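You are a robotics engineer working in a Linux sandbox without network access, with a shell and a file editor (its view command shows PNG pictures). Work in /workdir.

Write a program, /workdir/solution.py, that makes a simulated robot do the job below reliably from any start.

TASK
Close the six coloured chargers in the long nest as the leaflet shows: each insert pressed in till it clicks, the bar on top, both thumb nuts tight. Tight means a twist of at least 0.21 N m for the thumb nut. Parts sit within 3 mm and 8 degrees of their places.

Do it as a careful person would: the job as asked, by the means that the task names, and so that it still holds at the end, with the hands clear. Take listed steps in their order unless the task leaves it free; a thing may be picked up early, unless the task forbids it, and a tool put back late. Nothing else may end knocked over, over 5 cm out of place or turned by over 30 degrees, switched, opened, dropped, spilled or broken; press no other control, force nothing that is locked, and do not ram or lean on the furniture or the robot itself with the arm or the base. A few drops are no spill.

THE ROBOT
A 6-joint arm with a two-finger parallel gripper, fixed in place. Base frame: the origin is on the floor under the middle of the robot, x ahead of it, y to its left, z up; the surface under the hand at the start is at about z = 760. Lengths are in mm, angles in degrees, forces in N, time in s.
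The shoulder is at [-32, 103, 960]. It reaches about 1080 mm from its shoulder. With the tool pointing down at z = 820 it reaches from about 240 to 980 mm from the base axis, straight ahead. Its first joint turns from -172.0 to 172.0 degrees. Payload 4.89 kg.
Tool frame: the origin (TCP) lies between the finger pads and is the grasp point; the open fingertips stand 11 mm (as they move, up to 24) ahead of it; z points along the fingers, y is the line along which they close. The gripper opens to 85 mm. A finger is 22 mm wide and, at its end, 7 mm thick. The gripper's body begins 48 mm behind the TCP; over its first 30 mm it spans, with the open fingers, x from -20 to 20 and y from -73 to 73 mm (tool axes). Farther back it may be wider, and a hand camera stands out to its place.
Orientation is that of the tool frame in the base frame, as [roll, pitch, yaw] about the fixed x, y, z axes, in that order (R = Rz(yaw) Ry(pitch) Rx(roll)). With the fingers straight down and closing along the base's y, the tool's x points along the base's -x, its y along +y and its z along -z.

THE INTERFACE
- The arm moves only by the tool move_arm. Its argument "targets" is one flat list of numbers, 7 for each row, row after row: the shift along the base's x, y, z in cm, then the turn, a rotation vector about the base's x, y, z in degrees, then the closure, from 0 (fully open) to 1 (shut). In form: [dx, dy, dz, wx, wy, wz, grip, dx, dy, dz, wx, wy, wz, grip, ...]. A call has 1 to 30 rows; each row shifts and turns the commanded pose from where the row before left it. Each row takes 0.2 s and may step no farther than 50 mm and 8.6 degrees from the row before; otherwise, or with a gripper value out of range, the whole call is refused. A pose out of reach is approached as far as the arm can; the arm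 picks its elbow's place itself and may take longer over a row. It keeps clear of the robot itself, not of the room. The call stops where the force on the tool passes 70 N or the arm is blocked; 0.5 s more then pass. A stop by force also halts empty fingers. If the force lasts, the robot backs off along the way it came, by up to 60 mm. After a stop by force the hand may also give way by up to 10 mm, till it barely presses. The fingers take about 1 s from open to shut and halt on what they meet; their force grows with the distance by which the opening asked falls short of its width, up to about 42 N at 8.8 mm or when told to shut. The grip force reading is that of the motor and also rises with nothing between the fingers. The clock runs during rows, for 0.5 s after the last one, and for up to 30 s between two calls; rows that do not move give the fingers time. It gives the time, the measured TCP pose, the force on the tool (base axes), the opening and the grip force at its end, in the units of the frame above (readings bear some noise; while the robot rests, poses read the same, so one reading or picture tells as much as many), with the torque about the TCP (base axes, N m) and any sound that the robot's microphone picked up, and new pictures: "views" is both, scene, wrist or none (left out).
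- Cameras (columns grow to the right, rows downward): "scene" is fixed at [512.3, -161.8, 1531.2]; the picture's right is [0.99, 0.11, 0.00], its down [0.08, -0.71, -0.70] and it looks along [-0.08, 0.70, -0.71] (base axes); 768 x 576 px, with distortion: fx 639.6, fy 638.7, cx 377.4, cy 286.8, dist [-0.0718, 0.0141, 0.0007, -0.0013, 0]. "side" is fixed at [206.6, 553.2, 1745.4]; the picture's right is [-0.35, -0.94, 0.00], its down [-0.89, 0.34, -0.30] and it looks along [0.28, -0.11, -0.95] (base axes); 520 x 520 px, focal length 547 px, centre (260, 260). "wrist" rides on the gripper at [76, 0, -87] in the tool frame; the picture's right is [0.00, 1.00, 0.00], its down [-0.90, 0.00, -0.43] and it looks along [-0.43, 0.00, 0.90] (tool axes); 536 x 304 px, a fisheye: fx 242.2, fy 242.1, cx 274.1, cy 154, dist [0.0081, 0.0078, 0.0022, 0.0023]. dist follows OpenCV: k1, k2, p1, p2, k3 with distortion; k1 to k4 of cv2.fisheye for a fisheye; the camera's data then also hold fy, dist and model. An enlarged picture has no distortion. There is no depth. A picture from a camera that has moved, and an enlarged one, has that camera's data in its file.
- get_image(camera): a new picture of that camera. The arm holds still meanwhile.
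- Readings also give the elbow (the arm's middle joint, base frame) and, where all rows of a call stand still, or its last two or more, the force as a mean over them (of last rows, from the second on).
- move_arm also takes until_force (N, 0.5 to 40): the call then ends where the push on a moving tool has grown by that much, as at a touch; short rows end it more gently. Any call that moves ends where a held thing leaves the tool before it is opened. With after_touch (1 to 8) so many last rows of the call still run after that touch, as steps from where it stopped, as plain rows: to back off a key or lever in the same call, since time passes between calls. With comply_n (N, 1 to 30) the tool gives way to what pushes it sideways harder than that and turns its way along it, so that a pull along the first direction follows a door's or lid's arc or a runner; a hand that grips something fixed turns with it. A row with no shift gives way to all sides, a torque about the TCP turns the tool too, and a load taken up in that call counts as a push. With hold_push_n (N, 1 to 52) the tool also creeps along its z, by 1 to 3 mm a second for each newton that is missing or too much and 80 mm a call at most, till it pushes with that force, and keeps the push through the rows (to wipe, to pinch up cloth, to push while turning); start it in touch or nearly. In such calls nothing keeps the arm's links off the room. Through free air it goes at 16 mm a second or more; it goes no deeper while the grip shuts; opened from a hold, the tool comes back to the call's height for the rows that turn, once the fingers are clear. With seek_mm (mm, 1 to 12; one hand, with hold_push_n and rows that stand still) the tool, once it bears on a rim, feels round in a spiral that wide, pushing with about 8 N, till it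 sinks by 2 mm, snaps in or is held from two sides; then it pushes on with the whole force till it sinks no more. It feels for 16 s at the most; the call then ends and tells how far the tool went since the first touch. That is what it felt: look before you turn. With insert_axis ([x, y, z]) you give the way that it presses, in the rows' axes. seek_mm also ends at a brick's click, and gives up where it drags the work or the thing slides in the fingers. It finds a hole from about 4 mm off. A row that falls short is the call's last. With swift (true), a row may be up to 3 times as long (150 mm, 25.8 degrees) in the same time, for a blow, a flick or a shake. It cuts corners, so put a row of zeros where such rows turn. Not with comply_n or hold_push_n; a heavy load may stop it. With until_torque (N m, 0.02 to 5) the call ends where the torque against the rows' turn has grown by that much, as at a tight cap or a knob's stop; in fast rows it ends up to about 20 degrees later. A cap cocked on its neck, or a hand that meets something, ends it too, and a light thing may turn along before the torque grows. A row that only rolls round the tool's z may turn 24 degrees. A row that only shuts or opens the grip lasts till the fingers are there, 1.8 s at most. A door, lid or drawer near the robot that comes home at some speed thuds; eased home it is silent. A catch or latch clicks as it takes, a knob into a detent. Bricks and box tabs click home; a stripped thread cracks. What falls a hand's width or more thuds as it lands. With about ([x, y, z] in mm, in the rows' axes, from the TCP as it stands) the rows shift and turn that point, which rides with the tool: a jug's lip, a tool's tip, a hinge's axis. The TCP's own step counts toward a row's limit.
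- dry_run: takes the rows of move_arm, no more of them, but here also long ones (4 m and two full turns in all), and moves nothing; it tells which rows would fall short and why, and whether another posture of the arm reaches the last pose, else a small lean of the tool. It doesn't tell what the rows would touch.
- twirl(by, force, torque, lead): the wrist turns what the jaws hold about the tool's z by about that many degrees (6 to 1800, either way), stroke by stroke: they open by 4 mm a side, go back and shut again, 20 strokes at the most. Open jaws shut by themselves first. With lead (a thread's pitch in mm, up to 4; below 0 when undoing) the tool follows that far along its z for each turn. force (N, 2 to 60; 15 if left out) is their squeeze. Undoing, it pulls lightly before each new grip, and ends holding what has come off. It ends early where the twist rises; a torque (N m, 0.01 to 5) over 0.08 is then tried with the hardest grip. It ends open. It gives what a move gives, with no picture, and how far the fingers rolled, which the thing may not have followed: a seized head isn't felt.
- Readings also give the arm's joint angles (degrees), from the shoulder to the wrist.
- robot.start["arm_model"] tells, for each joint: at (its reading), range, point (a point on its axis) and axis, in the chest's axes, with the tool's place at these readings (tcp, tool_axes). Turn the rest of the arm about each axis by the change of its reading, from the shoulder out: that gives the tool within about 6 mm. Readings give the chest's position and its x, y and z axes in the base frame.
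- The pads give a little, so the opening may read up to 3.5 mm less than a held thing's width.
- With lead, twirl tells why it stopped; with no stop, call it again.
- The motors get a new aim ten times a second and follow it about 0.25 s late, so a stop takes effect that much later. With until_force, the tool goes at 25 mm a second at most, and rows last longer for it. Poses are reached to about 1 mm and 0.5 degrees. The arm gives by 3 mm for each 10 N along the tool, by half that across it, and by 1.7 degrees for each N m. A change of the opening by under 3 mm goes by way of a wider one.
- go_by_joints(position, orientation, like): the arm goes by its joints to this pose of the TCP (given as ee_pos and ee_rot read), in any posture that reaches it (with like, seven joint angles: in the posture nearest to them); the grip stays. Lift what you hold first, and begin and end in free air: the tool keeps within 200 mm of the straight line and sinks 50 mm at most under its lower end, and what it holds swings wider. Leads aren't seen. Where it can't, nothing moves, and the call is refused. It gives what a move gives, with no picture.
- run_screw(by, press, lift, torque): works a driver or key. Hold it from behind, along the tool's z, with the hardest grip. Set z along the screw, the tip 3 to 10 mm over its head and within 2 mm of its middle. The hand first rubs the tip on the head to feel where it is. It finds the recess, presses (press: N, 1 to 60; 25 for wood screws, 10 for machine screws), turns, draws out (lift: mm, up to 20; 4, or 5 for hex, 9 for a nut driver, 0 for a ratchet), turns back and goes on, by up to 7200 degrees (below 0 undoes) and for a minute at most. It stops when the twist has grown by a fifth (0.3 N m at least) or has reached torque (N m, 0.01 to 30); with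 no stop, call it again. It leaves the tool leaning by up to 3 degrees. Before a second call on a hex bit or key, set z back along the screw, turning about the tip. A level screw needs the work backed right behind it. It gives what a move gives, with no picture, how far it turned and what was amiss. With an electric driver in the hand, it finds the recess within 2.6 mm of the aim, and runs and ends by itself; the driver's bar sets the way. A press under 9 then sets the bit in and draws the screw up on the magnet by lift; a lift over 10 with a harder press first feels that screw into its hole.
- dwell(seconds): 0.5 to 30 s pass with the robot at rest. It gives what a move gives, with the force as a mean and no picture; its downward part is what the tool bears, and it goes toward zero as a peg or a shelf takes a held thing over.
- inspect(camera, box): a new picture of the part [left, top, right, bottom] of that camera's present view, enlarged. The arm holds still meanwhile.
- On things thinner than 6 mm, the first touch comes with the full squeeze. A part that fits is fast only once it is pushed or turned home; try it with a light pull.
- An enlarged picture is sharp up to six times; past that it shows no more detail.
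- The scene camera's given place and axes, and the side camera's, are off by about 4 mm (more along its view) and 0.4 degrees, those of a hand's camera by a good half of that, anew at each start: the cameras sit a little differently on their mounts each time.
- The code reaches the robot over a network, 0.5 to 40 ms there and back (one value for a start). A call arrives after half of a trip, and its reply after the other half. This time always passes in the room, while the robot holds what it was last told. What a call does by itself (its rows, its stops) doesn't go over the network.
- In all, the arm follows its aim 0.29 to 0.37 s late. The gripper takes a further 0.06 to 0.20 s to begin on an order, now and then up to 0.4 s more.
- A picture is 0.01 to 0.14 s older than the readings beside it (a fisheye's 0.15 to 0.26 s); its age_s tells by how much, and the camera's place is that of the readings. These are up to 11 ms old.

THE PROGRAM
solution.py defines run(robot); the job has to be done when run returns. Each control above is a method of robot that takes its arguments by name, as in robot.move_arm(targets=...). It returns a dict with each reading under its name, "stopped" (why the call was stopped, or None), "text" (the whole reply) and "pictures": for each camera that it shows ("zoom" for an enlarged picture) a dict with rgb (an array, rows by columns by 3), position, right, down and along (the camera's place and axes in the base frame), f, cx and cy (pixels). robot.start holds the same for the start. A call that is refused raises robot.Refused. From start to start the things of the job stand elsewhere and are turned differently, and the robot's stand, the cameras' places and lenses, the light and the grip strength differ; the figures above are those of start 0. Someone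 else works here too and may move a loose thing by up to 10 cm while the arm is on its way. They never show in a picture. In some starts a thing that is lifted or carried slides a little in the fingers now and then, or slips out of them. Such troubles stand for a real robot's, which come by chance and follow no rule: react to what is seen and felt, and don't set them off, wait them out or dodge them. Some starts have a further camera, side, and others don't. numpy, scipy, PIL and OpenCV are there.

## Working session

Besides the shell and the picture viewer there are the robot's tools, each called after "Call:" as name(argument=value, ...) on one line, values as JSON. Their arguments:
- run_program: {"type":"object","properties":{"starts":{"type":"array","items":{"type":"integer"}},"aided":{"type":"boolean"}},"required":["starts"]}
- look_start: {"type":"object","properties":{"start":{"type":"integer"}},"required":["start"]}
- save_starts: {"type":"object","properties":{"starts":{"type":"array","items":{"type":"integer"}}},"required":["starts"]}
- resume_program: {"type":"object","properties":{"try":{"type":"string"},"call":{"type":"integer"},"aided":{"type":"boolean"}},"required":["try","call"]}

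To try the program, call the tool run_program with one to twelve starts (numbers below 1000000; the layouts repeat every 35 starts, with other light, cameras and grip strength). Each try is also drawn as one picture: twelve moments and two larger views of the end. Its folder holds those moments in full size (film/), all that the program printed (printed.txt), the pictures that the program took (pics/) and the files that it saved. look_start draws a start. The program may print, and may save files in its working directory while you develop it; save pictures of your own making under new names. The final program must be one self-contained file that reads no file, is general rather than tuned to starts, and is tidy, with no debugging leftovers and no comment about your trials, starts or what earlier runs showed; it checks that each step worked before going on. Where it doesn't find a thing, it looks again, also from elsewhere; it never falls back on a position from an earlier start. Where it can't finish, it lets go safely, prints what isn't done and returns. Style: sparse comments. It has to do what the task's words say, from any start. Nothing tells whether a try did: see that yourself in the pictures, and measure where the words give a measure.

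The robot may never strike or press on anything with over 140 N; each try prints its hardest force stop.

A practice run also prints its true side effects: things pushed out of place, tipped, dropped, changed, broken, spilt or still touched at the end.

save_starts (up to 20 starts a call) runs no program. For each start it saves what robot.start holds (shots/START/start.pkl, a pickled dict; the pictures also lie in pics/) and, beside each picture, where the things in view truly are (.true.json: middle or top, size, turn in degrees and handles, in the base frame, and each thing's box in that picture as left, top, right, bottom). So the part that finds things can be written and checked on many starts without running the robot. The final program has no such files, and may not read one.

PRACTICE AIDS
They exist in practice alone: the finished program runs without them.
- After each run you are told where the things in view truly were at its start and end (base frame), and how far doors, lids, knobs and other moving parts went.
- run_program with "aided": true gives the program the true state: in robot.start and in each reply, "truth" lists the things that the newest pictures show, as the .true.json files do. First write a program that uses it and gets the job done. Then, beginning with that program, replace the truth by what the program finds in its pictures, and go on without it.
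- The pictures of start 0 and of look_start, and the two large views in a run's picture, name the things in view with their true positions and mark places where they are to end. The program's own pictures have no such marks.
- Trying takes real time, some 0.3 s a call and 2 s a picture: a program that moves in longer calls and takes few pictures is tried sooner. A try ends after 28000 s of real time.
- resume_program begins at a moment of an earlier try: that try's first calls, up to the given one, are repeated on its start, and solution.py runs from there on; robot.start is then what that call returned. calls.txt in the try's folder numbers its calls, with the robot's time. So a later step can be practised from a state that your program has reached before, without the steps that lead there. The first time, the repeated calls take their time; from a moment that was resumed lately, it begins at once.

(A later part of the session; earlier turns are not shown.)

```bash
cd /workdir; cat src/g_grasp.py
```

```text
# ---------------------------------------------------------------- grasps

LEANS, SKEWS = span(16.5, 1.5), (15, -15, 25, -25, 35, -35, 45, -45)
HOVER, RELEASE = 28.0, 6.5


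def box_points(low, high, pitch):
    points = grid(*(np.linspace(a, b, int(np.ceil((b - a) / pitch)) + 1) for a, b in zip(low, high)))
    return points[np.any((points == low) | (points == high), 1)]


def finger_points(opening):
    back = np.arange(6, 39, 4)
    points = np.r_[grid([-9, -4.5, 0, 4.5, 9], [0, 3.5, 7], [0]), grid([-11, 11], [0, 7], [3, *back]),
                   grid([-9, 0, 9], [13], back), box_points((-14, 1, 38), (14, 27, 60), 9.5)]
    points = points * [1, 1, -1] + [0, opening / 2, tip_ahead(opening)]
    return np.r_[points, points * [1, -1, 1]]


HAND_POINTS = np.concatenate([box_points((-20, -72, -95), (20, 72, -55), 21),
                              box_points((65, -16, -115), (97, 16, -84), 17),
                              box_points((-55, -25, -121), (-33, 25, -85), 19),
                              *(lifted(rounded(86, 86, 43, facets=4), z) for z in range(-85, -190, -20))])


def near_hand(relief, arm, poses):
    """A price for how near the gripper's body and the wrist come to things; infinite for a touch."""
    points, cost = apply(poses, HAND_POINTS), np.zeros(len(poses))
    for margin, over, price in ((10, 3, np.inf), (18, 10, 12)):
        cost[relief.overlap(points, margin) > -over] += price
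    cost[relief.overlap(arm.wrist(place(poses), axis(poses, 'z'))[0], 65) > -75] = np.inf
    return cost


def near_fingers(relief, poses, opening):
    points, cost = apply(poses, finger_points(opening)), np.zeros(len(poses))
    for margin, over, price in ((1, -0.4, np.inf), (2, 0.8, 25), (4, 2, 8)):
        cost[relief.overlap(points, margin) > -over] += price
    return cost


def backed_off(pose, distance):
    """The pose moved up as steeply as the fingers' planes allow."""
    closing = axis(pose, 'y')
    return frame(distance * unit(UP - closing[..., 2:] * closing)) @ pose


class Sides:
    """Two opposite sides to grip a shape by, with the tool's pitches, depths and offsets; a round one counts as spun."""

    def __init__(self, closing, contact, width, pitches, depths, offsets=(0,), price=0.0, exact=True, spin=0):
        self.closing, self.contact, self.width, self.exact = closing, np.array(contact, float), width, exact
        self.spin = rot('z', spin)
        flip, pitch, self.depth, offset = grid([0, 180], pitches, depths, offsets).T
        approach = -UP if abs(closing[2]) < 0.5 else Y
        square = frame(contact)
        square[:3, :3] = np.stack([np.cross(closing, approach), closing, approach], 1)
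        self.tools = square @ rot('y', pitch) @ rot('z', flip) @ shift(offset, 0, self.depth - tip_ahead(width))
        self.prices = price + 2.5 * np.abs(self.depth - depths[0]) + np.abs(offset)

    def picks(self, part, relief, arm, leans, skew):
        """Cost, tool in the part's frame, tool pose and opening of each grasp; the pads turn the part by the skew."""
        index, lean = grid(np.arange(len(self.tools)), leans).T
        index = index.astype(int)
        tools = about(self.contact, lean[:, None] * axis(self.tools[index], 'x')) @ self.tools[index]
        poses = about(apply(part.pose, self.contact), skew * UP) @ part.pose @ self.spin @ tools
        tilt, turn = angle(axis(poses, 'z'), -UP), np.radians(abs(skew))
        openings = self.width / np.cos(turn) + 22 * np.tan(turn) + np.array([12, 8.5, 5.5])
        cost = self.prices[index] + 0.3 * tilt + 4 * np.abs(lean) + 2 * abs(skew) + 10 * ~arm.reaches(poses, 10)
        keep = (tilt < (25 if skew else 62)) & (np.abs(axis(poses, 'y')[:, 2]) < 0.55) & arm.reaches(poses)
        keep &= (self.depth[index] - self.width / 2 * np.sin(np.radians(np.abs(lean))) > 1.9) & (openings[-1] < MAX_OPENING)
        keep[keep] = relief.overlap(apply(poses[keep], finger_points(self.width)), 1) < 0.4
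        keep = np.flatnonzero(keep)[np.argsort(cost[keep])[:1500]]
        poses, openings = poses[keep], np.minimum(openings, MAX_OPENING)
        room = np.array([near_fingers(relief, poses, opening) + 5 * k for k, opening in enumerate(openings)])
        cost = cost[keep] + room.min(0) + near_hand(relief, arm, poses)
        opening, free = openings[room.argmin(0)], np.isfinite(cost)
        free &= relief.overlap(apply(backed_off(poses, HOVER), finger_points(openings[1])), 1) < 0
        return [column[free] for column in (cost, tools[keep], poses, opening)]

    def landing(self, poses, relief, arm, leeway, tilt_price=0.3, margin=5.0):
        """A price for letting go at these tool poses, where the fingers may stop short by the leeway."""
        short = relief.overlap(apply(poses, finger_points(self.width + 3)))
        poses = raised(poses, np.maximum(short, 0))
        tilt = angle(axis(poses, 'z'), -UP)
        free = (short < leeway + 0.4) & (tilt < 67 - margin)
        free &= arm.reaches(poses, margin) & arm.reaches(raised(poses, 50), margin)
        cost = np.where(free, tilt_price * tilt + np.maximum(short, 0), np.inf)
        cost[free] += near_hand(relief, arm, poses[free])
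        return cost


CASING_SIDES = [Sides(Y, (0, 0, -5), 20.4, span(40, 5), (8, 5, 3)),
                Sides(X, (0, 0, -7), 37.5, span(90, 5), (7, 5.5, 4), span(5, 2.5), 15),
                Sides(UP, (0, 0, -28.5), 57.0, np.arange(0, 360, 10), (7, 5), span(3, 3), 30, exact=False)]
SIDES = {INSERT: [Sides(Y, (0, 0, -1.5), 16.0, span(60, 5), (5.5, 4, 2.5), span(5, 5)),
                  Sides(X, (0, 0, -1.5), 37.0, span(120, 5), (6, 5, 4), span(6, 3), 15),
                  Sides(X, (0, 0, -19), 29.6, np.r_[span(40, 10) - 90, span(40, 10) + 90], (5, 3, 2), exact=False),
                  Sides(UP, (0, 0, -19), 39.0, np.arange(0, 360, 10), (5, 3, 2), span(12, 3), 20, exact=False)],
         NUT: [Sides(X, (0, 0, -5.5), 29.7, span(180, 7.5), (4.5, 3), span(8, 4), spin=spin) for spin in range(0, 180, 20)]
         + [Sides(UP, (0, 0, -8), 16.0, np.arange(0, 360, 15), (5, 2), span(6, 6), 20, exact=False)],
         BAR: [Sides(Y, (0, 0, 0), 26.0, [0], (9.5, 8, 7, 6, 5.5, 5, 4.5), span(20, 20))],
         **{shape: CASING_SIDES for shape in CASINGS.values()}}


class Grasp:
    def __init__(self, sides, index, cost, pose, opening):
        self.sides, self.index, self.cost, self.pose, self.opening = sides, index, cost, pose, opening

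    def held(self, part, tool):
        """The part's pose in the hand once the pads have centred it and squared it about the tool's axis."""
        hold = inv(tool) @ part.pose @ self.sides.spin
        contact, closing = apply(hold, self.sides.contact), hold[:3, :3] @ self.sides.closing
        return shift(y=-contact[1]) @ about(contact, UP * np.degrees(np.arcsin(closing[0]) * np.sign(closing[1]))) @ hold


def seen_in_hand(part, sides, tool, view):
    """The held part as the view shows it. One view tells little of depth, so a slide has to be plain to count."""
    contact = apply(part.pose, sides.contact)
    basis = frame(contact - place(tool)) @ tool
    if part.shape is BAR:
        return fit(part, [view], (), (0, 0.2, 1, 0.5, 1, 0.3), basis, (4, 2, 1.2))
    sight = apply(inv(basis), place(view.camera))
    basis = basis @ rot('y', np.degrees(np.arctan2(sight[0], sight[2])))

    def slide(thing):
        motion = inv(basis) @ thing.pose @ inv(part.pose) @ basis
        return norm(place(motion) * [1, 0, 1]), norm(turn_of(motion))

    def tried(pose):
        thing = fit(Thing(part.shape, pose), [view], (), (1.2, 0.7, 0.01, 2.5, 3, 2.5), basis, (3, 1.5, 1.2))
        size = np.square(slide(thing)) @ [1, 1 / 8]
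        return rating(thing, [view], doubt=400) - 0.01 * min(size / 1.3, size / 24 + 4.7), thing

    turns = [0, 14, -14] if sides.closing[0] and part.shape is not NUT else [0]
    found = [tried(basis @ shift(across) @ rot('y', pitch) @ inv(basis) @ part.pose @ rot('z', turn))
             for across, pitch, turn in grid(span(5, 2.5), span(30, 15), turns)]
    for _, thing in sorted(found, key=first)[-3:]:
        found += [tried(frame(depth * axis(basis, 'z')) @ thing.pose) for depth in span(6, 1)]
        found += [tried(about(contact, roll * axis(tool, 'x')) @ thing.pose) for roll in (-4, -2, 2, 4)]
    thing = max(found, key=first)[1]
    return thing if max(slide(thing)) > 2.3 and rating(thing, [view]) > 0.3 else part


def grasps(part, places, room, relief, arm, failed=(), parking=False):
    """Grasps, best first, that take the part clear of `room` and put it in one of the places clear of `relief`."""
    terms = [0] if parking else {INSERT: [15], NUT: [5, 2.0]}.get(part.shape, [0])
    usable = [sides for sides in SIDES[part.shape] if parking or (sides.exact and failed.count(sides) < 2)]
    stages = [([0], [0]), (LEANS if parking else LEANS[np.abs(LEANS) <= 6], [0])]
    found = []
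    for leans, skews in stages + [([0], SKEWS)] * bool(parking and failed):
        for sides, skew in itertools.product(usable, skews):
            cost, tools, poses, openings = sides.picks(part, room, arm, leans, skew)
            for index, target in enumerate(places if len(cost) else []):
                total = cost + sides.landing(target @ tools, relief, arm, *terms) + 40 * failed.count(sides)
                best = total.argmin()
                if np.isfinite(total[best]):
                    found.append(Grasp(sides, index, total[best], poses[best], openings[best]))
        if found:
            break
    return sorted(found, key=lambda grasp: grasp.cost)
```

```bash
cd /workdir; cat src/a_head.py src/b_arm.py src/h_cell.py src/f_space.py
```

```text
"""Close six chargers in the long nest: casings, inserts, clamp bar, thumb nuts."""
import contextlib
import copy
import itertools

import cv2
import numpy as np
from scipy import ndimage
from scipy.spatial.transform import Rotation

BENCH = 760.0
X, Y, UP = np.eye(3)
UPRIGHT = np.eye(4)


class Trouble(Exception):
    """A step did not work."""


def first(items):
    return items[0]


def unit(v):
    v = np.asarray(v, float)
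    return v / (np.linalg.norm(v, axis=-1, keepdims=True) + 1e-12)


def norm(v):
    return np.linalg.norm(v, axis=-1)


def dot(a, b):
    return np.sum(a * b, axis=-1)


def frame(at=(0, 0, 0), turn=(0, 0, 0)):
    """Poses from places and rotation vectors in degrees."""
    at, turn = np.broadcast_arrays(np.asarray(at, float), np.asarray(turn, float))
    T = np.zeros(at.shape[:-1] + (4, 4))
    T[..., :3, :3] = Rotation.from_rotvec(np.radians(turn.reshape(-1, 3))).as_matrix().reshape(T[..., :3, :3].shape)
    T[..., :3, 3] = at
    T[..., 3, 3] = 1
    return T


def shift(x=0.0, y=0.0, z=0.0):
    return frame(np.stack(np.broadcast_arrays(x, y, z), -1))


def rot(axis, degrees):
    return frame(turn=np.multiply.outer(degrees, np.eye(3)['xyz'.index(axis)]))


def inv(T):
    return np.linalg.inv(T)


def place(T):
    return T[..., :3, 3]


def axis(T, name):
    return T[..., :3, 'xyz'.index(name)]


def apply(T, points):
    return points @ np.swapaxes(T[..., :3, :3], -1, -2) + (place(T)[..., None, :] if np.ndim(points) > 1 else place(T))


def turn_of(R):
    return Rotation.from_matrix(R[..., :3, :3]).as_rotvec(degrees=True)


def angle(a, b):
    return np.degrees(np.arccos(np.clip(dot(unit(a), unit(b)), -1, 1)))


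def heading(v):
    return np.degrees(np.arctan2(v[..., 1], v[..., 0]))


def skew_of(T):
    """The yaw of something that is the same both ways round."""
    return (heading(axis(T, 'x')) + 90) % 180 - 90


def raised(T, height):
    return shift(z=height) @ T


def about(point, turn):
    return frame(point, turn) @ frame(-np.asarray(point, float))


def flat(x, y, z, yaw):
    return shift(x, y, z) @ rot('z', yaw)


def span(limit, step):
    return np.arange(-limit, limit + step / 2, step)


def grid(*ranges):
    return np.stack(np.meshgrid(*ranges, indexing='ij'), -1).reshape(-1, len(ranges)).astype(float)


# ---------------------------------------------------------------- arm

TOOL_DOWN = rot('y', 180)
MAX_OPENING = 85.0


def tip_ahead(opening):
    """How far the fingertips stand ahead of the TCP."""
    return np.sqrt(57.5 ** 2 - (opening / 2 - 5.5) ** 2) - 33.0


class Arm:
    def __init__(self, robot):
        self.robot = robot
        self.closure = 0.0
        self.sounds = []
        self.read(robot.start)
        self.aim, self.checks = self.pose.copy(), 0
        model = robot.start['arm_model']
        points = np.array(model['point']) + robot.start['chest position']
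        side = unit(model['axis'][1])
        in_plane = points - np.outer(points @ side, side)
        self.base = points[0]
        self.upper, self.fore = norm(in_plane[3] - in_plane[1]), norm(in_plane[4] - in_plane[3])
        self.offset = (points[5] - points[0]) @ side
        self.knuckle = abs((points[6] - points[5]) @ unit(model['axis'][5]))
        self.hand = norm(np.cross(np.array(model['tcp']) - model['point'][5], unit(model['axis'][5])))

    def read(self, reply):
        note(reply=reply, aim=getattr(self, 'aim', None))
        self.pose = frame(reply['ee_pos'])
        self.pose[:3, :3] = Rotation.from_euler('xyz', reply['ee_rot'], degrees=True).as_matrix()
        self.opening = reply['width']
        if reply.get('heard'):
            self.sounds.append(str(reply['heard']))
        return reply

    def reset_aim(self):
        self.aim, self.checks = self.pose.copy(), 0

    def wrist(self, at, along):
        """The centres of the three wrist joints, from the tool inwards, and the second one's axis."""
        centre = at - self.hand * along
        out = centre - self.base
        bearing = np.arctan2(out[..., 1], out[..., 0]) - np.arcsin(self.offset / np.maximum(norm(out[..., :2]), 140))
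        side = np.stack([-np.sin(bearing), np.cos(bearing), 0 * bearing], -1)
        link = unit(np.cross(along, side))
        return np.stack([centre, centre - self.knuckle * link, centre - self.knuckle * link - self.offset * side], -2), link

    def posture(self, T):
        """How far the arm is short of its full stretch, and the last joint's angle."""
        centres, link = self.wrist(place(T), axis(T, 'z'))
        back = -axis(T, 'x')
        return (self.upper + self.fore - norm(centres[..., 2, :] - self.base),
                np.degrees(np.arctan2(dot(np.cross(link, back), axis(T, 'z')), dot(link, back))))

    def reaches(self, T, margin=3.0):
        """Whether the pose is in reach, with the wrist and the upper arm clear of the robot's body."""
        slack, roll = self.posture(T)
        out = self.wrist(place(T), axis(T, 'z'))[0][..., 2, :] - self.base
        bend = (self.upper ** 2 + dot(out, out) - self.fore ** 2) / (2 * self.upper * norm(out))
        clear = (norm(out[..., :2]) > 195) & (np.degrees(np.arccos(np.clip(bend, -1, 1))) < angle(out, UP) + 8)
        return (slack > margin) & clear & (np.abs(roll) < 171 - margin)

    def eased(self, T):
        """The pose, leaned towards the base as far as it takes to reach it."""
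        if self.posture(T)[0] > 3:
            return T
        across = unit(np.cross(place(T) - self.base, UP))
        poses = frame(place(T), np.outer(np.arange(0, 45, 0.25), across)) @ frame(-place(T)) @ T
        return poses[np.argmax(self.posture(poses)[0] > 3)]

    def pose_at(self, at, along, roll):
        link = self.wrist(at, along)[1]
        roll = np.radians(roll)[..., None]
        x = -(np.cos(roll) * link + np.sin(roll) * np.cross(along, link))
        T = frame(at)
        T[..., :3, :3] = np.stack(np.broadcast_arrays(x, np.cross(along, x), along), -1)
        return T

    def path(self, start, goal, step=45.0, swing=8.0):
        """Poses along a straight line, with the last joint turning inside its range."""
        rolls = self.posture(np.stack([start, goal]))[1]
        count = max(1, int(np.ceil(norm(place(goal) - place(start)) / step)))
        while True:
            s = np.linspace(0, 1, count + 1)[:, None]
            poses = self.pose_at(place(start) * (1 - s) + place(goal) * s,
                                 unit(axis(start, 'z') * (1 - s) + axis(goal, 'z') * s),
                                 rolls[0] + (rolls[1] - rolls[0]) * s[:, 0])
            if norm(turn_of(poses[1:] @ inv(poses[:-1]))).max() <= swing:
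                return list(poses[1:])
            count += 1

    def send(self, poses, **options):
        """Runs through the poses; returns why it stopped, if it did."""
        for start in range(0, len(poses), 30):
            rows = []
            for T in poses[start:start + 30]:
                # The controller rounds each row, so the aim is kept by the rounded rows.
                move, turn = (place(T) - place(self.aim)).round(1), turn_of(T @ inv(self.aim)).round(1)
                self.aim = frame(move) @ about(place(self.aim), turn) @ self.aim
                rows += [*move / 10, *turn, self.closure]
            reply = self.read(self.robot.move_arm(targets=[float(v) for v in rows], **options))
            short = 'out of reach' in reply['text'] or norm(place(self.pose) - place(self.aim)) > 15
            stopped = reply['stopped'] or ('the arm fell short' if short else None)
            if stopped:
                self.reset_aim()
                return stopped
        return None

    def move(self, *goals, step=45.0, rest=0, **options):
        poses = [self.aim]
        for goal in goals:
            for pose in self.path(poses[-1], self.eased(goal), step):
                poses += self.path(poses[-1], self.eased(pose), 48, 8.3)
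        return self.send(poses[1:] + poses[-1:] * rest, **options)

    def feel(self, goal, force, step=3.0):
        """Moves slowly until a touch; returns whether there was one."""
        line, checks = np.array([self.aim] + self.path(self.aim, goal, 0.2)), self.checks
        stopped = self.move(goal, step=step, until_force=force)
        if not stopped:
            # Slow moves leave little friction error, so they show where the controller's aim is.
            self.checks += 1
            self.aim = frame((place(self.pose) - place(self.aim)) / (self.checks * np.array([1, 1, 0]) + 1.8)) @ self.aim
        elif "row's line" in stopped:
            self.aim, self.checks = line[norm(place(line) - place(self.pose)).argmin()], checks
        return bool(stopped)

    def ask(self, opening):
        self.closure = float(np.clip(1 - opening / MAX_OPENING, 0, 1))

    def grip(self, opening):
        self.ask(opening)
        self.send([self.aim])
# ---------------------------------------------------------------- looking

TILES = [(-200, -170), (-200, 70), (10, 70), (220, 70), (220, -170), (10, -170)]
OUTER_TILES = [(-110, -330), (-370, -260), (-370, -20), (330, -60), (330, -260), (110, -330)]
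ROLLS = span(165, 30)
SURE = 0.42


class Cell:
    """What is known of the bench, and the ways to look at it."""

    def __init__(self, robot):
        self.robot, self.arm = robot, Arm(robot)
        self.mount = Mount()
        self.lens = View(robot.start['pictures']['wrist'], Mount())
        self.eye = inv(self.arm.pose) @ self.lens.given
        self.bench = BENCH
        self.tray, self.nest, self.leaflet = (Thing(shape, UPRIGHT) for shape in (TRAY, NEST, LEAFLET))
        self.ground = self.held = None
        self.loose, self.fitted, self.overviews = [], {}, []

    def things(self, without=None):
        known = [self.tray, self.nest, self.leaflet, *self.loose, *self.fitted.values()]
        return [thing for thing in known if thing is not without and thing.score > SURE]

    def relief(self, without=None):
        return self.ground.plus([thing for thing in self.things(without) if thing is not self.leaflet])

    def walled(self, relief):
        return relief.plus([self.leaflet, Thing(SCREW_MACHINE, self.tray.pose)])

    def travel(self, goal, rest=0):
        """Goes up, over and down, no higher than it must, and by touch where the way down is narrow."""
        arm, relief = self.arm, self.ground and self.relief()
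        points = np.r_[HAND_POINTS, finger_points(arm.opening), finger_points(MAX_OPENING * (1 - arm.closure))]
        if self.held:
            points = np.r_[points, apply(self.held.pose, box_points(*self.held.shape.bounds, 10))]
        for height in range(110 if self.held else 180, 360, 12):
            over = [arm.eased(raised(T, max(0.0, self.bench + height - T[2, 3]))) for T in (arm.aim, goal)]
            way = apply(np.array([arm.eased(T) for T in over[:1] + arm.path(*over, step=12)]), points)
            if not relief or (relief.overlap(way, 14).max() < -12 and way[..., 2].min() > self.bench + 75):
                break
        narrow = min(relief.overlap(apply(goal, points), 5) + 5, over[1][2, 3] - goal[2, 3]) if relief else 0
        stopped = arm.move(*over, raised(goal, max(narrow, 0)), rest=rest)
        if stopped or (narrow > 0 and arm.feel(goal, 5, 4)):
            raise Trouble(stopped or 'the hand met something on its way down')

    def zoom(self, point, half):
        local = apply(inv(self.arm.pose @ self.eye), point)
        reach = np.clip(self.lens.focal[0] * np.arctan(half / norm(local)), 45, self.lens.size[1] / 2 - 1)
        middle = np.clip(self.lens.pixels(local), reach, self.lens.size - reach)
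        reply = self.robot.inspect(camera='wrist', box=[int(v) for v in (*(middle - reach), *(middle + reach))])
        note(truth=reply.get('truth'))
        return View(reply['pictures']['zoom'], self.mount, self.arm.pose, self.arm.opening)

    def look(self, point, half, distance, toward=UP, subject=None, rolls=ROLLS):
        """A picture round the point, from as near to the given direction as reach and clear sight allow."""
        arm, focal, middle = self.arm, self.lens.focal[0], self.lens.centre[1]
        reach = max(45, focal * np.arctan(half / distance))
        rows = np.linspace(reach + 1, max(reach + 1, 172 - reach), 2)
        a, b, roll, row, scale = grid(span(1.2, 0.15), span(1.2, 0.15), rolls, rows, [1, 1.25, 1.5]).T
        back = unit(unit(toward) + np.c_[a, b, 0 * a])
        pitch = angle(axis(self.eye, 'z'), UP) - np.degrees((middle - row) / focal)
        eyes = point + back * distance * scale[:, None]
        poses = arm.pose_at(eyes, -back, roll) @ rot('y', pitch) @ frame(-place(self.eye))
        cost = (3 * angle(back, toward) + 200 * scale + angle(axis(poses, 'z'), -UP)
                + np.abs(arm.posture(poses)[1] - arm.posture(arm.aim)[1]) / 6)
        outline = apply(poses, np.r_[lifted(np.zeros((5, 2)), [20, -40, -100, -170, -240]), [place(self.eye)]])
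        free = arm.reaches(poses, 10) & (outline[..., 2].min(1) > self.bench + (120 if self.ground else 300))
        if self.ground:
            relief = self.relief(subject)
            free &= relief.overlap(np.hstack([outline, arm.wrist(place(poses), axis(poses, 'z'))[0] - 60 * UP]), 85) < -15
            if subject:
                cost += 100 * (relief.overlap(point + back[:, None] * np.arange(10, 100, 4)[:, None], 6) > 0)
        if not free.any():
            return None
        self.travel(poses[np.where(free, cost, np.inf).argmin()], rest=2)
        return self.zoom(point, half)

    def looks(self, *wishes):
        return [view for view in (self.look(*wish) for wish in wishes) if view]

    def find_fixtures(self):
        """Finds the tray, the nest and the leaflet from high above."""
        scene = View(self.robot.start['pictures']['scene'], Mount())
        aim, guess = aimed_at(scene, BENCH), find_large(TRAY, BENCH + TRAY_HEIGHT, [scene], 550)[1]
        centres = [guess.middle + 60 * unit(self.arm.base - guess.middle) * [1, 1, 0]] if guess else []
        centres += [aim + offset for offset in ((0, 0, 0), (250, 0, 0), (0, 250, 0), (-250, 0, 0), (0, -250, 0))]
        self.overviews, tray, nest = [], (0.0, None), (0.0, None)
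        for centre in centres:
            for view in self.looks((centre, 320, 480)):
                self.overviews.append(view)
                tray = max(tray, find_large(TRAY, BENCH + TRAY_HEIGHT, [view], 350), key=first)
                nest = max(nest, find_large(NEST, BENCH + NEST_HEIGHT, [view], 350), key=first)
                note('fixtures', tray[0], nest[0], views=[view], things=[tray[1], nest[1]])
            if tray[0] > 0.33 and nest[0] > (0.4 if self.fitted else 0.6):
                break
        else:
            raise Trouble('the nest or the tray was not found')
        self.tray.pose, self.nest.pose = tray[1].pose, nest[1].pose
        self.fit_tray(self.overviews)
        self.ground = self.walled(Relief(np.r_[place(self.tray.pose)[:2] - Relief.SIZE / 2, self.bench]))
        self.measure_nest()

    def fit_tray(self, views):
        """Fits the tray, which also matches fairly well one pocket off, and the leaflet behind it."""
        shifted = self.tray.pose @ shift(span(TRAY_PITCH, TRAY_PITCH))
        self.tray = best_fit(TRAY, shifted, views, self.things(self.tray), (5, 5, 0.5, 0, 0, 1.2), (12, 6, 3))[1]
        foot = self.tray.pose @ shift(45, 160, 1.5 - TRAY_HEIGHT)
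        self.leaflet = fit_leaflet(Thing(LEAFLET, foot @ rot('x', 60)), views, 12, (25, 10, 4, 2))

    def measure_nest(self):
        """Fits the nest closely and turns it so that its sticker is at -y; the varied rolls give the camera's mount."""
        nest, corners = self.nest, ((-1, -1), (-1, 1), (1, 1), (1, -1))
        sideways = 0.5 * axis(nest.pose, 'y')
        views = self.looks(*((apply(nest.pose, 70 * along * X), 110, 270, UP + across * sideways, None, rolls)
                             for (along, across), rolls in zip(corners, np.split(ROLLS, 4))))
        fit(nest, views + self.overviews, self.things(), (3, 3, 2, 0.2, 0.2, 1), reaches=(6, 3, 1.5, 1.5), mount=self.mount)
        sides = [sticker_seen(nest.pose @ rot('z', turn), views) for turn in (0, 180)]
        note('nest', place(nest.pose), rating(nest, views), sides, place(self.mount.error), views=views, things=[nest])
        if rating(nest, views, self.things()) < 0.5 or max(sides) < 2 * min(sides) + 0.1:
            raise Trouble('the front of the nest was not made out')
        nest.pose = flat(*place(nest.pose), heading(axis(nest.pose, 'x')) + 180 * np.argmax(sides))
        self.bench = self.ground.origin[2] = nest.pose[2, 3] - NEST_HEIGHT

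    def follow_nest(self, views):
        """Refits the nest, which can slide; returns whether it is still about where it was."""
        fit(self.nest, views, self.things(), (3, 3, 0, 0, 0, 1), reaches=(6, 3, 1.5))
        return rating(self.nest, views, self.things()) > 0.55

    def survey(self, shapes, due, expected, wide):
        """Looks over the bench for the loose parts, also in the expected poses; only those due can be on the nest."""
        self.arm.ask(MAX_OPENING)
        self.loose = []
        views = self.looks(*((apply(self.tray.pose, np.r_[tile, -TRAY_HEIGHT]), 175, 420)
                             for tile in TILES + OUTER_TILES * wide))
        if not self.follow_nest(views):
            self.find_fixtures()
        self.fit_tray(views + self.overviews)
        others, small = self.things(), [shape for shape in shapes if shape is not BAR]
        found = find_parts(small, views, self.bench, self.tray, self.nest, others, wide)
        found += find_bar(views, self.bench, others) if BAR in shapes else []
        found += [best_fit(shape, self.nest.pose @ poses, views, others, (2, 2, 3, 2, 2, 0)) for shape, poses in expected]
        for score, part in sorted(found, key=first, reverse=True):
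            part.score = score
            x, y, _ = apply(inv(self.tray.pose), part.middle)
            early = part.shape not in due and covers(self.nest, part.middle)
            known = any(thing.takes_in(part) and (thing.shape is INSERT or part.shape is not INSERT)
                        for thing in self.fitted.values())
            double = any(thing.takes_in(part) and part.takes_in(thing) for thing in self.loose)
            if score > 0.25 and abs(x) < 400 and y < 175 and not (early or known or double):
                self.loose.append(part)
        self.ground = self.walled(clutter(self.ground.origin, views, self.things()))
        note('survey', [(t.shape.name, round(t.score, 2), apply(inv(self.tray.pose), t.middle).round()) for t in self.loose],
             views=views, things=self.things())

    def look_round(self, part):
        """Looks at a part from all sides, to tell how much room there is beside it."""
        views = self.looks(*((part.middle, 140, 300, UP + 0.7 * axis(rot('z', yaw), 'x')) for yaw in (0, 90, 180, 270)))
        self.ground = self.walled(clutter(self.ground.origin, views, self.things(), self.ground))
        note('look round', views=views, things=self.things())

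    def search(self, part, views):
        """The best fit near a part that may lie otherwise than was thought: (rating, thing)."""
        others, reaches, good = self.things(part), (5, 2.5, 1.3), 0.62
        if part.shape is BAR:
            return best_fit(BAR, [part.pose], views, others, (2, 2, 2, 1, 0.5, 1), reaches)
        turns = np.array([UPRIGHT, about(max(part.shape.middle[2], -20) * UP, (0, 180, 0))]
                         + [frame(turn=size * way) for size in (18, -18, 38, -38) for way in np.eye(3)])

        def best_of(poses):
            return best_fit(part.shape, poses, views, others, (2, 2, 2, 6, 6, 5), reaches, good)

        def refined(best):
            for moves in (frame(np.r_[3 * np.eye(3), -3 * np.eye(3)]), turns):
                if best[0] < good:
                    best = max(best, best_of(best[1].pose @ moves), key=first)
            return best

        def is_new(thing):
            return not any(other.shape is part.shape and other.takes_in(thing) for other in others)

        best = refined(best_of(part.pose @ turns))
        if best[0] < 0.54:
            poses = [thing.pose for thing in find_slanted(part.shape, part.middle, views, others) if is_new(thing)]
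            score, thing = refined(best_of(poses[:16])) if poses else best
            if score > max(best[0], 0.45) and all(view.shows(thing.corners, others).mean() > 0.5 for view in views):
                best = score, thing
        return best[0] * is_new(best[1]), best[1]

    def close_views(self, part):
        across = unit(np.cross(axis(part.pose, 'x'), UP))
        if part.shape is BAR:
            return self.looks(*((apply(part.pose, 120 * side * X), 70, 250, UP + 0.3 * side * across) for side in (1, -1)))
        return self.looks(*((part.middle, 45, 240, UP + 0.5 * side * across, part) for side in (1, -1)))

    def study(self, part):
        """Fits a part closely from two sides; returns the views, or nothing if the part is not there."""
        views, unsure = self.close_views(part), part.score <= SURE
        part.score, thing = self.search(part, views)
        note('study', part.shape.name, part.score, thing.middle, angle(axis(thing.pose, 'z'), UP), views=views, things=[thing])
        if part.score < SURE or (part.shape is INSERT and axis(thing.pose, 'z')[2] < -0.7):
            # Something else, or an insert of the stock, which stands on its cap: it is still in the way.
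            if not (unsure or covers(self.tray, part.middle) or covers(self.nest, part.middle)):
                self.ground = self.ground.plus([part if part.score < SURE else thing])
            return []
        part.pose = thing.pose
        if unsure:
            self.ground = self.ground.minus(part, 8)
        return views
# ---------------------------------------------------------------- free space

class Relief:
    """Heights over the bench, in cells of 1 mm, of all that the arm has to keep clear of."""
    SIZE = 1040

    def __init__(self, origin, heights=None):
        self.origin, self.grown = origin, {}
        self.heights = np.zeros((self.SIZE, self.SIZE), np.int16) if heights is None else heights.astype(np.int16)

    def plus(self, things):
        relief = Relief(self.origin, self.heights)
        for thing in things:
            corners = thing.corners[:, :2] - self.origin[:2]
            low, high = np.clip([corners.min(0), corners.max(0) + 2], 0, self.SIZE).astype(int)
            window = relief.heights[low[0]:high[0], low[1]:high[1]]
            cells = grid(*map(np.arange, low, high)).astype(np.float32)
            for planes in thing.shape.blocks:
                planes = np.float32(planes @ inv(thing.pose) @ frame(self.origin))
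                slope = np.where(np.abs(planes[:, 2]) < 1e-4, np.float32(1e-4), planes[:, 2])
                levels = -(planes[:, :2] @ cells.T + planes[:, 3:]) / slope[:, None]
                top, bottom = levels[slope > 0].min(0), levels[slope < 0].max(0)
                window[:] = np.maximum(window, np.where(top > bottom, np.clip(top + 0.5, 0, 999), 0).reshape(window.shape))
        return relief

    def minus(self, thing, margin):
        """Without the low clutter that was this thing."""
        near = cv2.dilate(Relief(self.origin).plus([thing]).heights, np.ones((2 * margin + 1,) * 2, np.uint8)) > 0
        return Relief(self.origin, np.where(near & (self.heights < 50), 0, self.heights))

    def shrunk(self):
        """A hopeful relief, for a last try by touch."""
        return Relief(self.origin - 1.2 * UP, cv2.erode(self.heights, np.ones((5, 5), np.uint8)))

    def under(self, points, margin=0):
        """The height of the highest thing within the margin of each point."""
        if margin not in self.grown:
            square = int(0.42 * margin)
            heights = cv2.dilate(self.heights, np.ones((2 * square + 1,) * 2, np.uint8))
            self.grown[margin] = cv2.dilate(heights, cv2.getStructuringElement(cv2.MORPH_CROSS, (3, 3)),
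                                            iterations=margin - square)
        cells = np.clip(points[..., :2] - self.origin[:2] + 0.5, 0, self.SIZE - 1).astype(np.int32)
        return self.grown[margin][cells[..., 0], cells[..., 1]]

    def overlap(self, points, margin=0, over=0.0):
        """How far each set of points has to rise to be clear."""
        heights = self.under(points, margin)
        return (heights + over * (heights > 0) + self.origin[2] - points[..., 2]).max(-1)


def ground_seen(view, things, bench):
    """For each pixel, the height down to which its ray is free; 255 where it meets something unknown."""
    logs = np.log(cv2.GaussianBlur(view.rgb, (0, 0), 1.0).astype(np.float32) + 10)
    green = logs[..., 1] - logs[..., 0] - 0.5 * np.maximum(logs[..., 2] - logs[..., 1], 0)
    busy = norm(np.concatenate(np.gradient(logs, axis=(0, 1)), -1)) > 0.13
    strange = cv2.morphologyEx(np.uint8((green < 0.17) | busy), cv2.MORPH_CLOSE, np.ones((7, 7), np.uint8))
    ground = 255 * strange
    for thing in things:
        if np.all(apply(inv(view.camera), thing.corners)[:, 2] > 20):
            hull = cv2.convexHull(np.int32(view.project(thing.corners)))
            top = 0 if thing.shape is LEAFLET else int(np.clip(thing.corners[:, 2].max() - bench, 0, 254))
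            cv2.polylines(cv2.fillConvexPoly(ground, hull, top), [hull], True, top, 11)
    return ground


def clutter(origin, views, things, before=None):
    """The relief of the other things on the bench: what no view shows to be empty, out of what was there before."""
    step = 2 if before else 4
    cells = np.arange(0, Relief.SIZE, step) + step // 2
    floor = origin + lifted(grid(cells, cells), 0)
    grounds = [ground_seen(view, things, origin[2]) for view in views]
    heights = np.zeros(len(floor), np.uint8)
    for level in range(4, 45, 6):
        left = np.flatnonzero(before.under(floor) >= level) if before else np.arange(len(floor))
        met = np.full(len(floor), bool(before))
        for view, ground in zip(views, grounds):
            points = floor[left] + level * UP
            seen = view.shows(points)
            u, v = view.project(points[seen]).astype(int).T
            met[left[seen]] |= ground[v, u] == 255
            seen[seen] = ground[v, u] < level
            left = left[~seen]
        heights[left[met[left]]] = level + 3
    for thing in things:
        if thing.shape in (TRAY, NEST):
            heights[covers(thing, floor, 14)] = 0
    heights = ndimage.grey_opening(heights.reshape(len(cells), -1), 2)
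    return Relief(origin, np.kron(heights, np.ones((step, step), np.uint8)))
```

```bash
cd /workdir; ls runs | tail -20; ls runs/038_start20 runs/038_start20/pics | head -150; cat runs/038_start20/printed.txt; awk 'NR>1' runs/038_start20/calls.txt | tail -150 | tr '\n' ';' | cut -c1-6000
```

```text
035_start50
035_start53
036_start40
036_start41
036_start46
036_start52
036_start54
036_start77
037_start46
037_start48
037_start51
037_start52
038_start20
038_start21
038_start22
038_start23
038_start24
038_start25
038_start26
038_start27
runs/038_start20:
calls.txt
film
film.png
pics
printed.txt
solution.py

runs/038_start20/pics:
000_scene.json
000_scene.png
000_side.json
000_side.png
000_wrist.json
000_wrist.png
002_zoom.json
002_zoom.png
006_zoom.json
006_zoom.png
009_zoom.json
009_zoom.png
011_zoom.json
011_zoom.png
014_zoom.json
014_zoom.png
016_zoom.json
016_zoom.png
019_zoom.json
019_zoom.png
021_zoom.json
021_zoom.png
023_zoom.json
023_zoom.png
026_zoom.json
026_zoom.png
028_zoom.json
028_zoom.png
032_zoom.json
032_zoom.png
034_zoom.json
034_zoom.png
037_zoom.json
037_zoom.png
044_zoom.json
044_zoom.png
053_zoom.json
053_zoom.png
056_zoom.json
056_zoom.png
058_zoom.json
058_zoom.png
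061_zoom.json
061_zoom.png
068_zoom.json
068_zoom.png
077_zoom.json
077_zoom.png
079_zoom.json
079_zoom.png
082_zoom.json
082_zoom.png
084_zoom.json
084_zoom.png
091_zoom.json
091_zoom.png
100_zoom.json
100_zoom.png
102_zoom.json
102_zoom.png
104_zoom.json
104_zoom.png
107_zoom.json
107_zoom.png
113_zoom.json
113_zoom.png
122_zoom.json
122_zoom.png
124_zoom.json
124_zoom.png
126_zoom.json
126_zoom.png
128_zoom.json
128_zoom.png
135_zoom.json
135_zoom.png
143_zoom.json
143_zoom.png
146_zoom.json
146_zoom.png
148_zoom.json
148_zoom.png
150_zoom.json
150_zoom.png
157_zoom.json
157_zoom.png
165_zoom.json
165_zoom.png
169_zoom.json
169_zoom.png
171_zoom.json
171_zoom.png
173_zoom.json
173_zoom.png
186_zoom.json
186_zoom.png
188_zoom.json
188_zoom.png
191_zoom.json
191_zoom.png
198_zoom.json
198_zoom.png
208_zoom.json
208_zoom.png
211_zoom.json
211_zoom.png
213_zoom.json
213_zoom.png
215_zoom.json
215_zoom.png
217_zoom.json
217_zoom.png
228_zoom.json
228_zoom.png
231_zoom.json
231_zoom.png
233_zoom.json
233_zoom.png
240_zoom.json
240_zoom.png
250_zoom.json
250_zoom.png
252_zoom.json
252_zoom.png
254_zoom.json
254_zoom.png
257_zoom.json
257_zoom.png
260_zoom.json
260_zoom.png
264_zoom.json
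264_zoom.png
266_zoom.json
266_zoom.png
268_zoom.json
268_zoom.png
270_zoom.json
270_zoom.png
272_zoom.json
272_zoom.png
275_zoom.json
Looking again: the insert is no longer there
Looking again: the bar was not gripped
Looking again: no bar was found that can be taken
Looking again: the bar was not gripped
Looking again: no bar was found that can be taken
Looking again: no bar was found that can be taken
Looking again: no bar was found that can be taken
Looking again: no bar was found that can be taken
Looking again: no bar was found that can be taken
Not done: bar, thumb nut 1, thumb nut 2
476 905.8 s move_arm;477 905.8 s inspect;478 908.2 s move_arm;479 908.2 s inspect;480 910.8 s move_arm;481 910.8 s inspect;482 913.1 s move_arm;483 913.2 s inspect;484 915.8 s move_arm;485 915.8 s inspect;486 918.4 s move_arm;487 918.4 s inspect;488 921.1 s move_arm;489 921.1 s inspect;490 923.5 s move_arm;491 923.5 s inspect;492 928.1 s move_arm;493 928.1 s inspect;494 930.3 s move_arm;495 930.3 s inspect;496 932.9 s move_arm;497 932.9 s inspect;498 950.8 s move_arm;499 950.8 s inspect;500 953.4 s move_arm;501 953.4 s inspect;502 955.5 s move_arm;503 955.5 s inspect;504 958.3 s move_arm;505 958.3 s inspect;506 960.5 s move_arm;507 960.5 s inspect;508 964.9 s move_arm;509 964.9 s inspect;510 966.6 s move_arm;511 967.5 s move_arm;512 970.9 s move_arm;513 970.9 s inspect;514 973.3 s move_arm;515 973.3 s inspect;516 975.7 s move_arm;517 975.7 s inspect;518 978.3 s move_arm;519 978.3 s inspect;520 980.7 s move_arm;521 980.7 s inspect;522 983.2 s move_arm;523 983.3 s inspect;524 985.8 s move_arm;525 985.8 s inspect;526 988.6 s move_arm;527 988.6 s inspect;528 991.0 s move_arm;529 991.0 s inspect;530 995.6 s move_arm;531 995.6 s inspect;532 997.8 s move_arm;533 997.8 s inspect;534 1000.4 s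 move_arm;535 1000.4 s inspect;536 1016.1 s move_arm;537 1016.1 s inspect;538 1018.7 s move_arm;539 1018.7 s inspect;540 1020.8 s move_arm;541 1020.8 s inspect;542 1023.6 s move_arm;543 1023.6 s inspect;544 1025.7 s move_arm;545 1025.8 s inspect;546 1030.1 s move_arm;547 1030.1 s inspect;548 1031.8 s move_arm;549 1032.7 s move_arm;550 1036.1 s move_arm;551 1036.1 s inspect;552 1038.4 s move_arm;553 1038.5 s inspect;554 1040.8 s move_arm;555 1040.8 s inspect;556 1043.4 s move_arm;557 1043.4 s inspect;558 1045.8 s move_arm;559 1045.8 s inspect;560 1048.3 s move_arm;561 1048.4 s inspect;562 1050.9 s move_arm;563 1050.9 s inspect;564 1053.7 s move_arm;565 1053.7 s inspect;566 1056.1 s move_arm;567 1056.1 s inspect;568 1060.7 s move_arm;569 1060.7 s inspect;570 1062.8 s move_arm;571 1062.9 s inspect;572 1065.4 s move_arm;573 1065.4 s inspect;574 1081.2 s move_arm;575 1081.2 s inspect;576 1083.8 s move_arm;577 1083.8 s inspect;578 1085.9 s move_arm;579 1085.9 s inspect;580 1088.7 s move_arm;581 1088.7 s inspect;582 1090.8 s move_arm;583 1090.9 s inspect;584 1095.2 s move_arm;585 1095.3 s inspect;586 1097.0 s move_arm;587 1097.8 s move_arm;588 1101.2 s move_arm;589 1101.2 s inspect;590 1103.6 s move_arm;591 1103.6 s inspect;592 1106.0 s move_arm;593 1106.0 s inspect;594 1108.5 s move_arm;595 1108.6 s inspect;596 1110.9 s move_arm;597 1111.0 s inspect;598 1113.5 s move_arm;599 1113.5 s inspect;600 1116.1 s move_arm;601 1116.1 s inspect;602 1118.9 s move_arm;603 1118.9 s inspect;604 1121.3 s move_arm;605 1121.3 s inspect;606 1125.9 s move_arm;607 1125.9 s inspect;608 1128.1 s move_arm;609 1128.1 s inspect;610 1130.7 s move_arm;611 1130.7 s inspect;612 1148.0 s move_arm;613 1148.0 s inspect;614 1150.6 s move_arm;615 1150.6 s inspect;616 1152.7 s move_arm;617 1152.7 s inspect;618 1155.5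 s move_arm;619 1155.5 s inspect;620 1157.7 s move_arm;621 1157.7 s inspect;622 1162.1 s move_arm;623 1162.1 s inspect;624 1163.9 s move_arm;625 1164.8 s move_arm;
```

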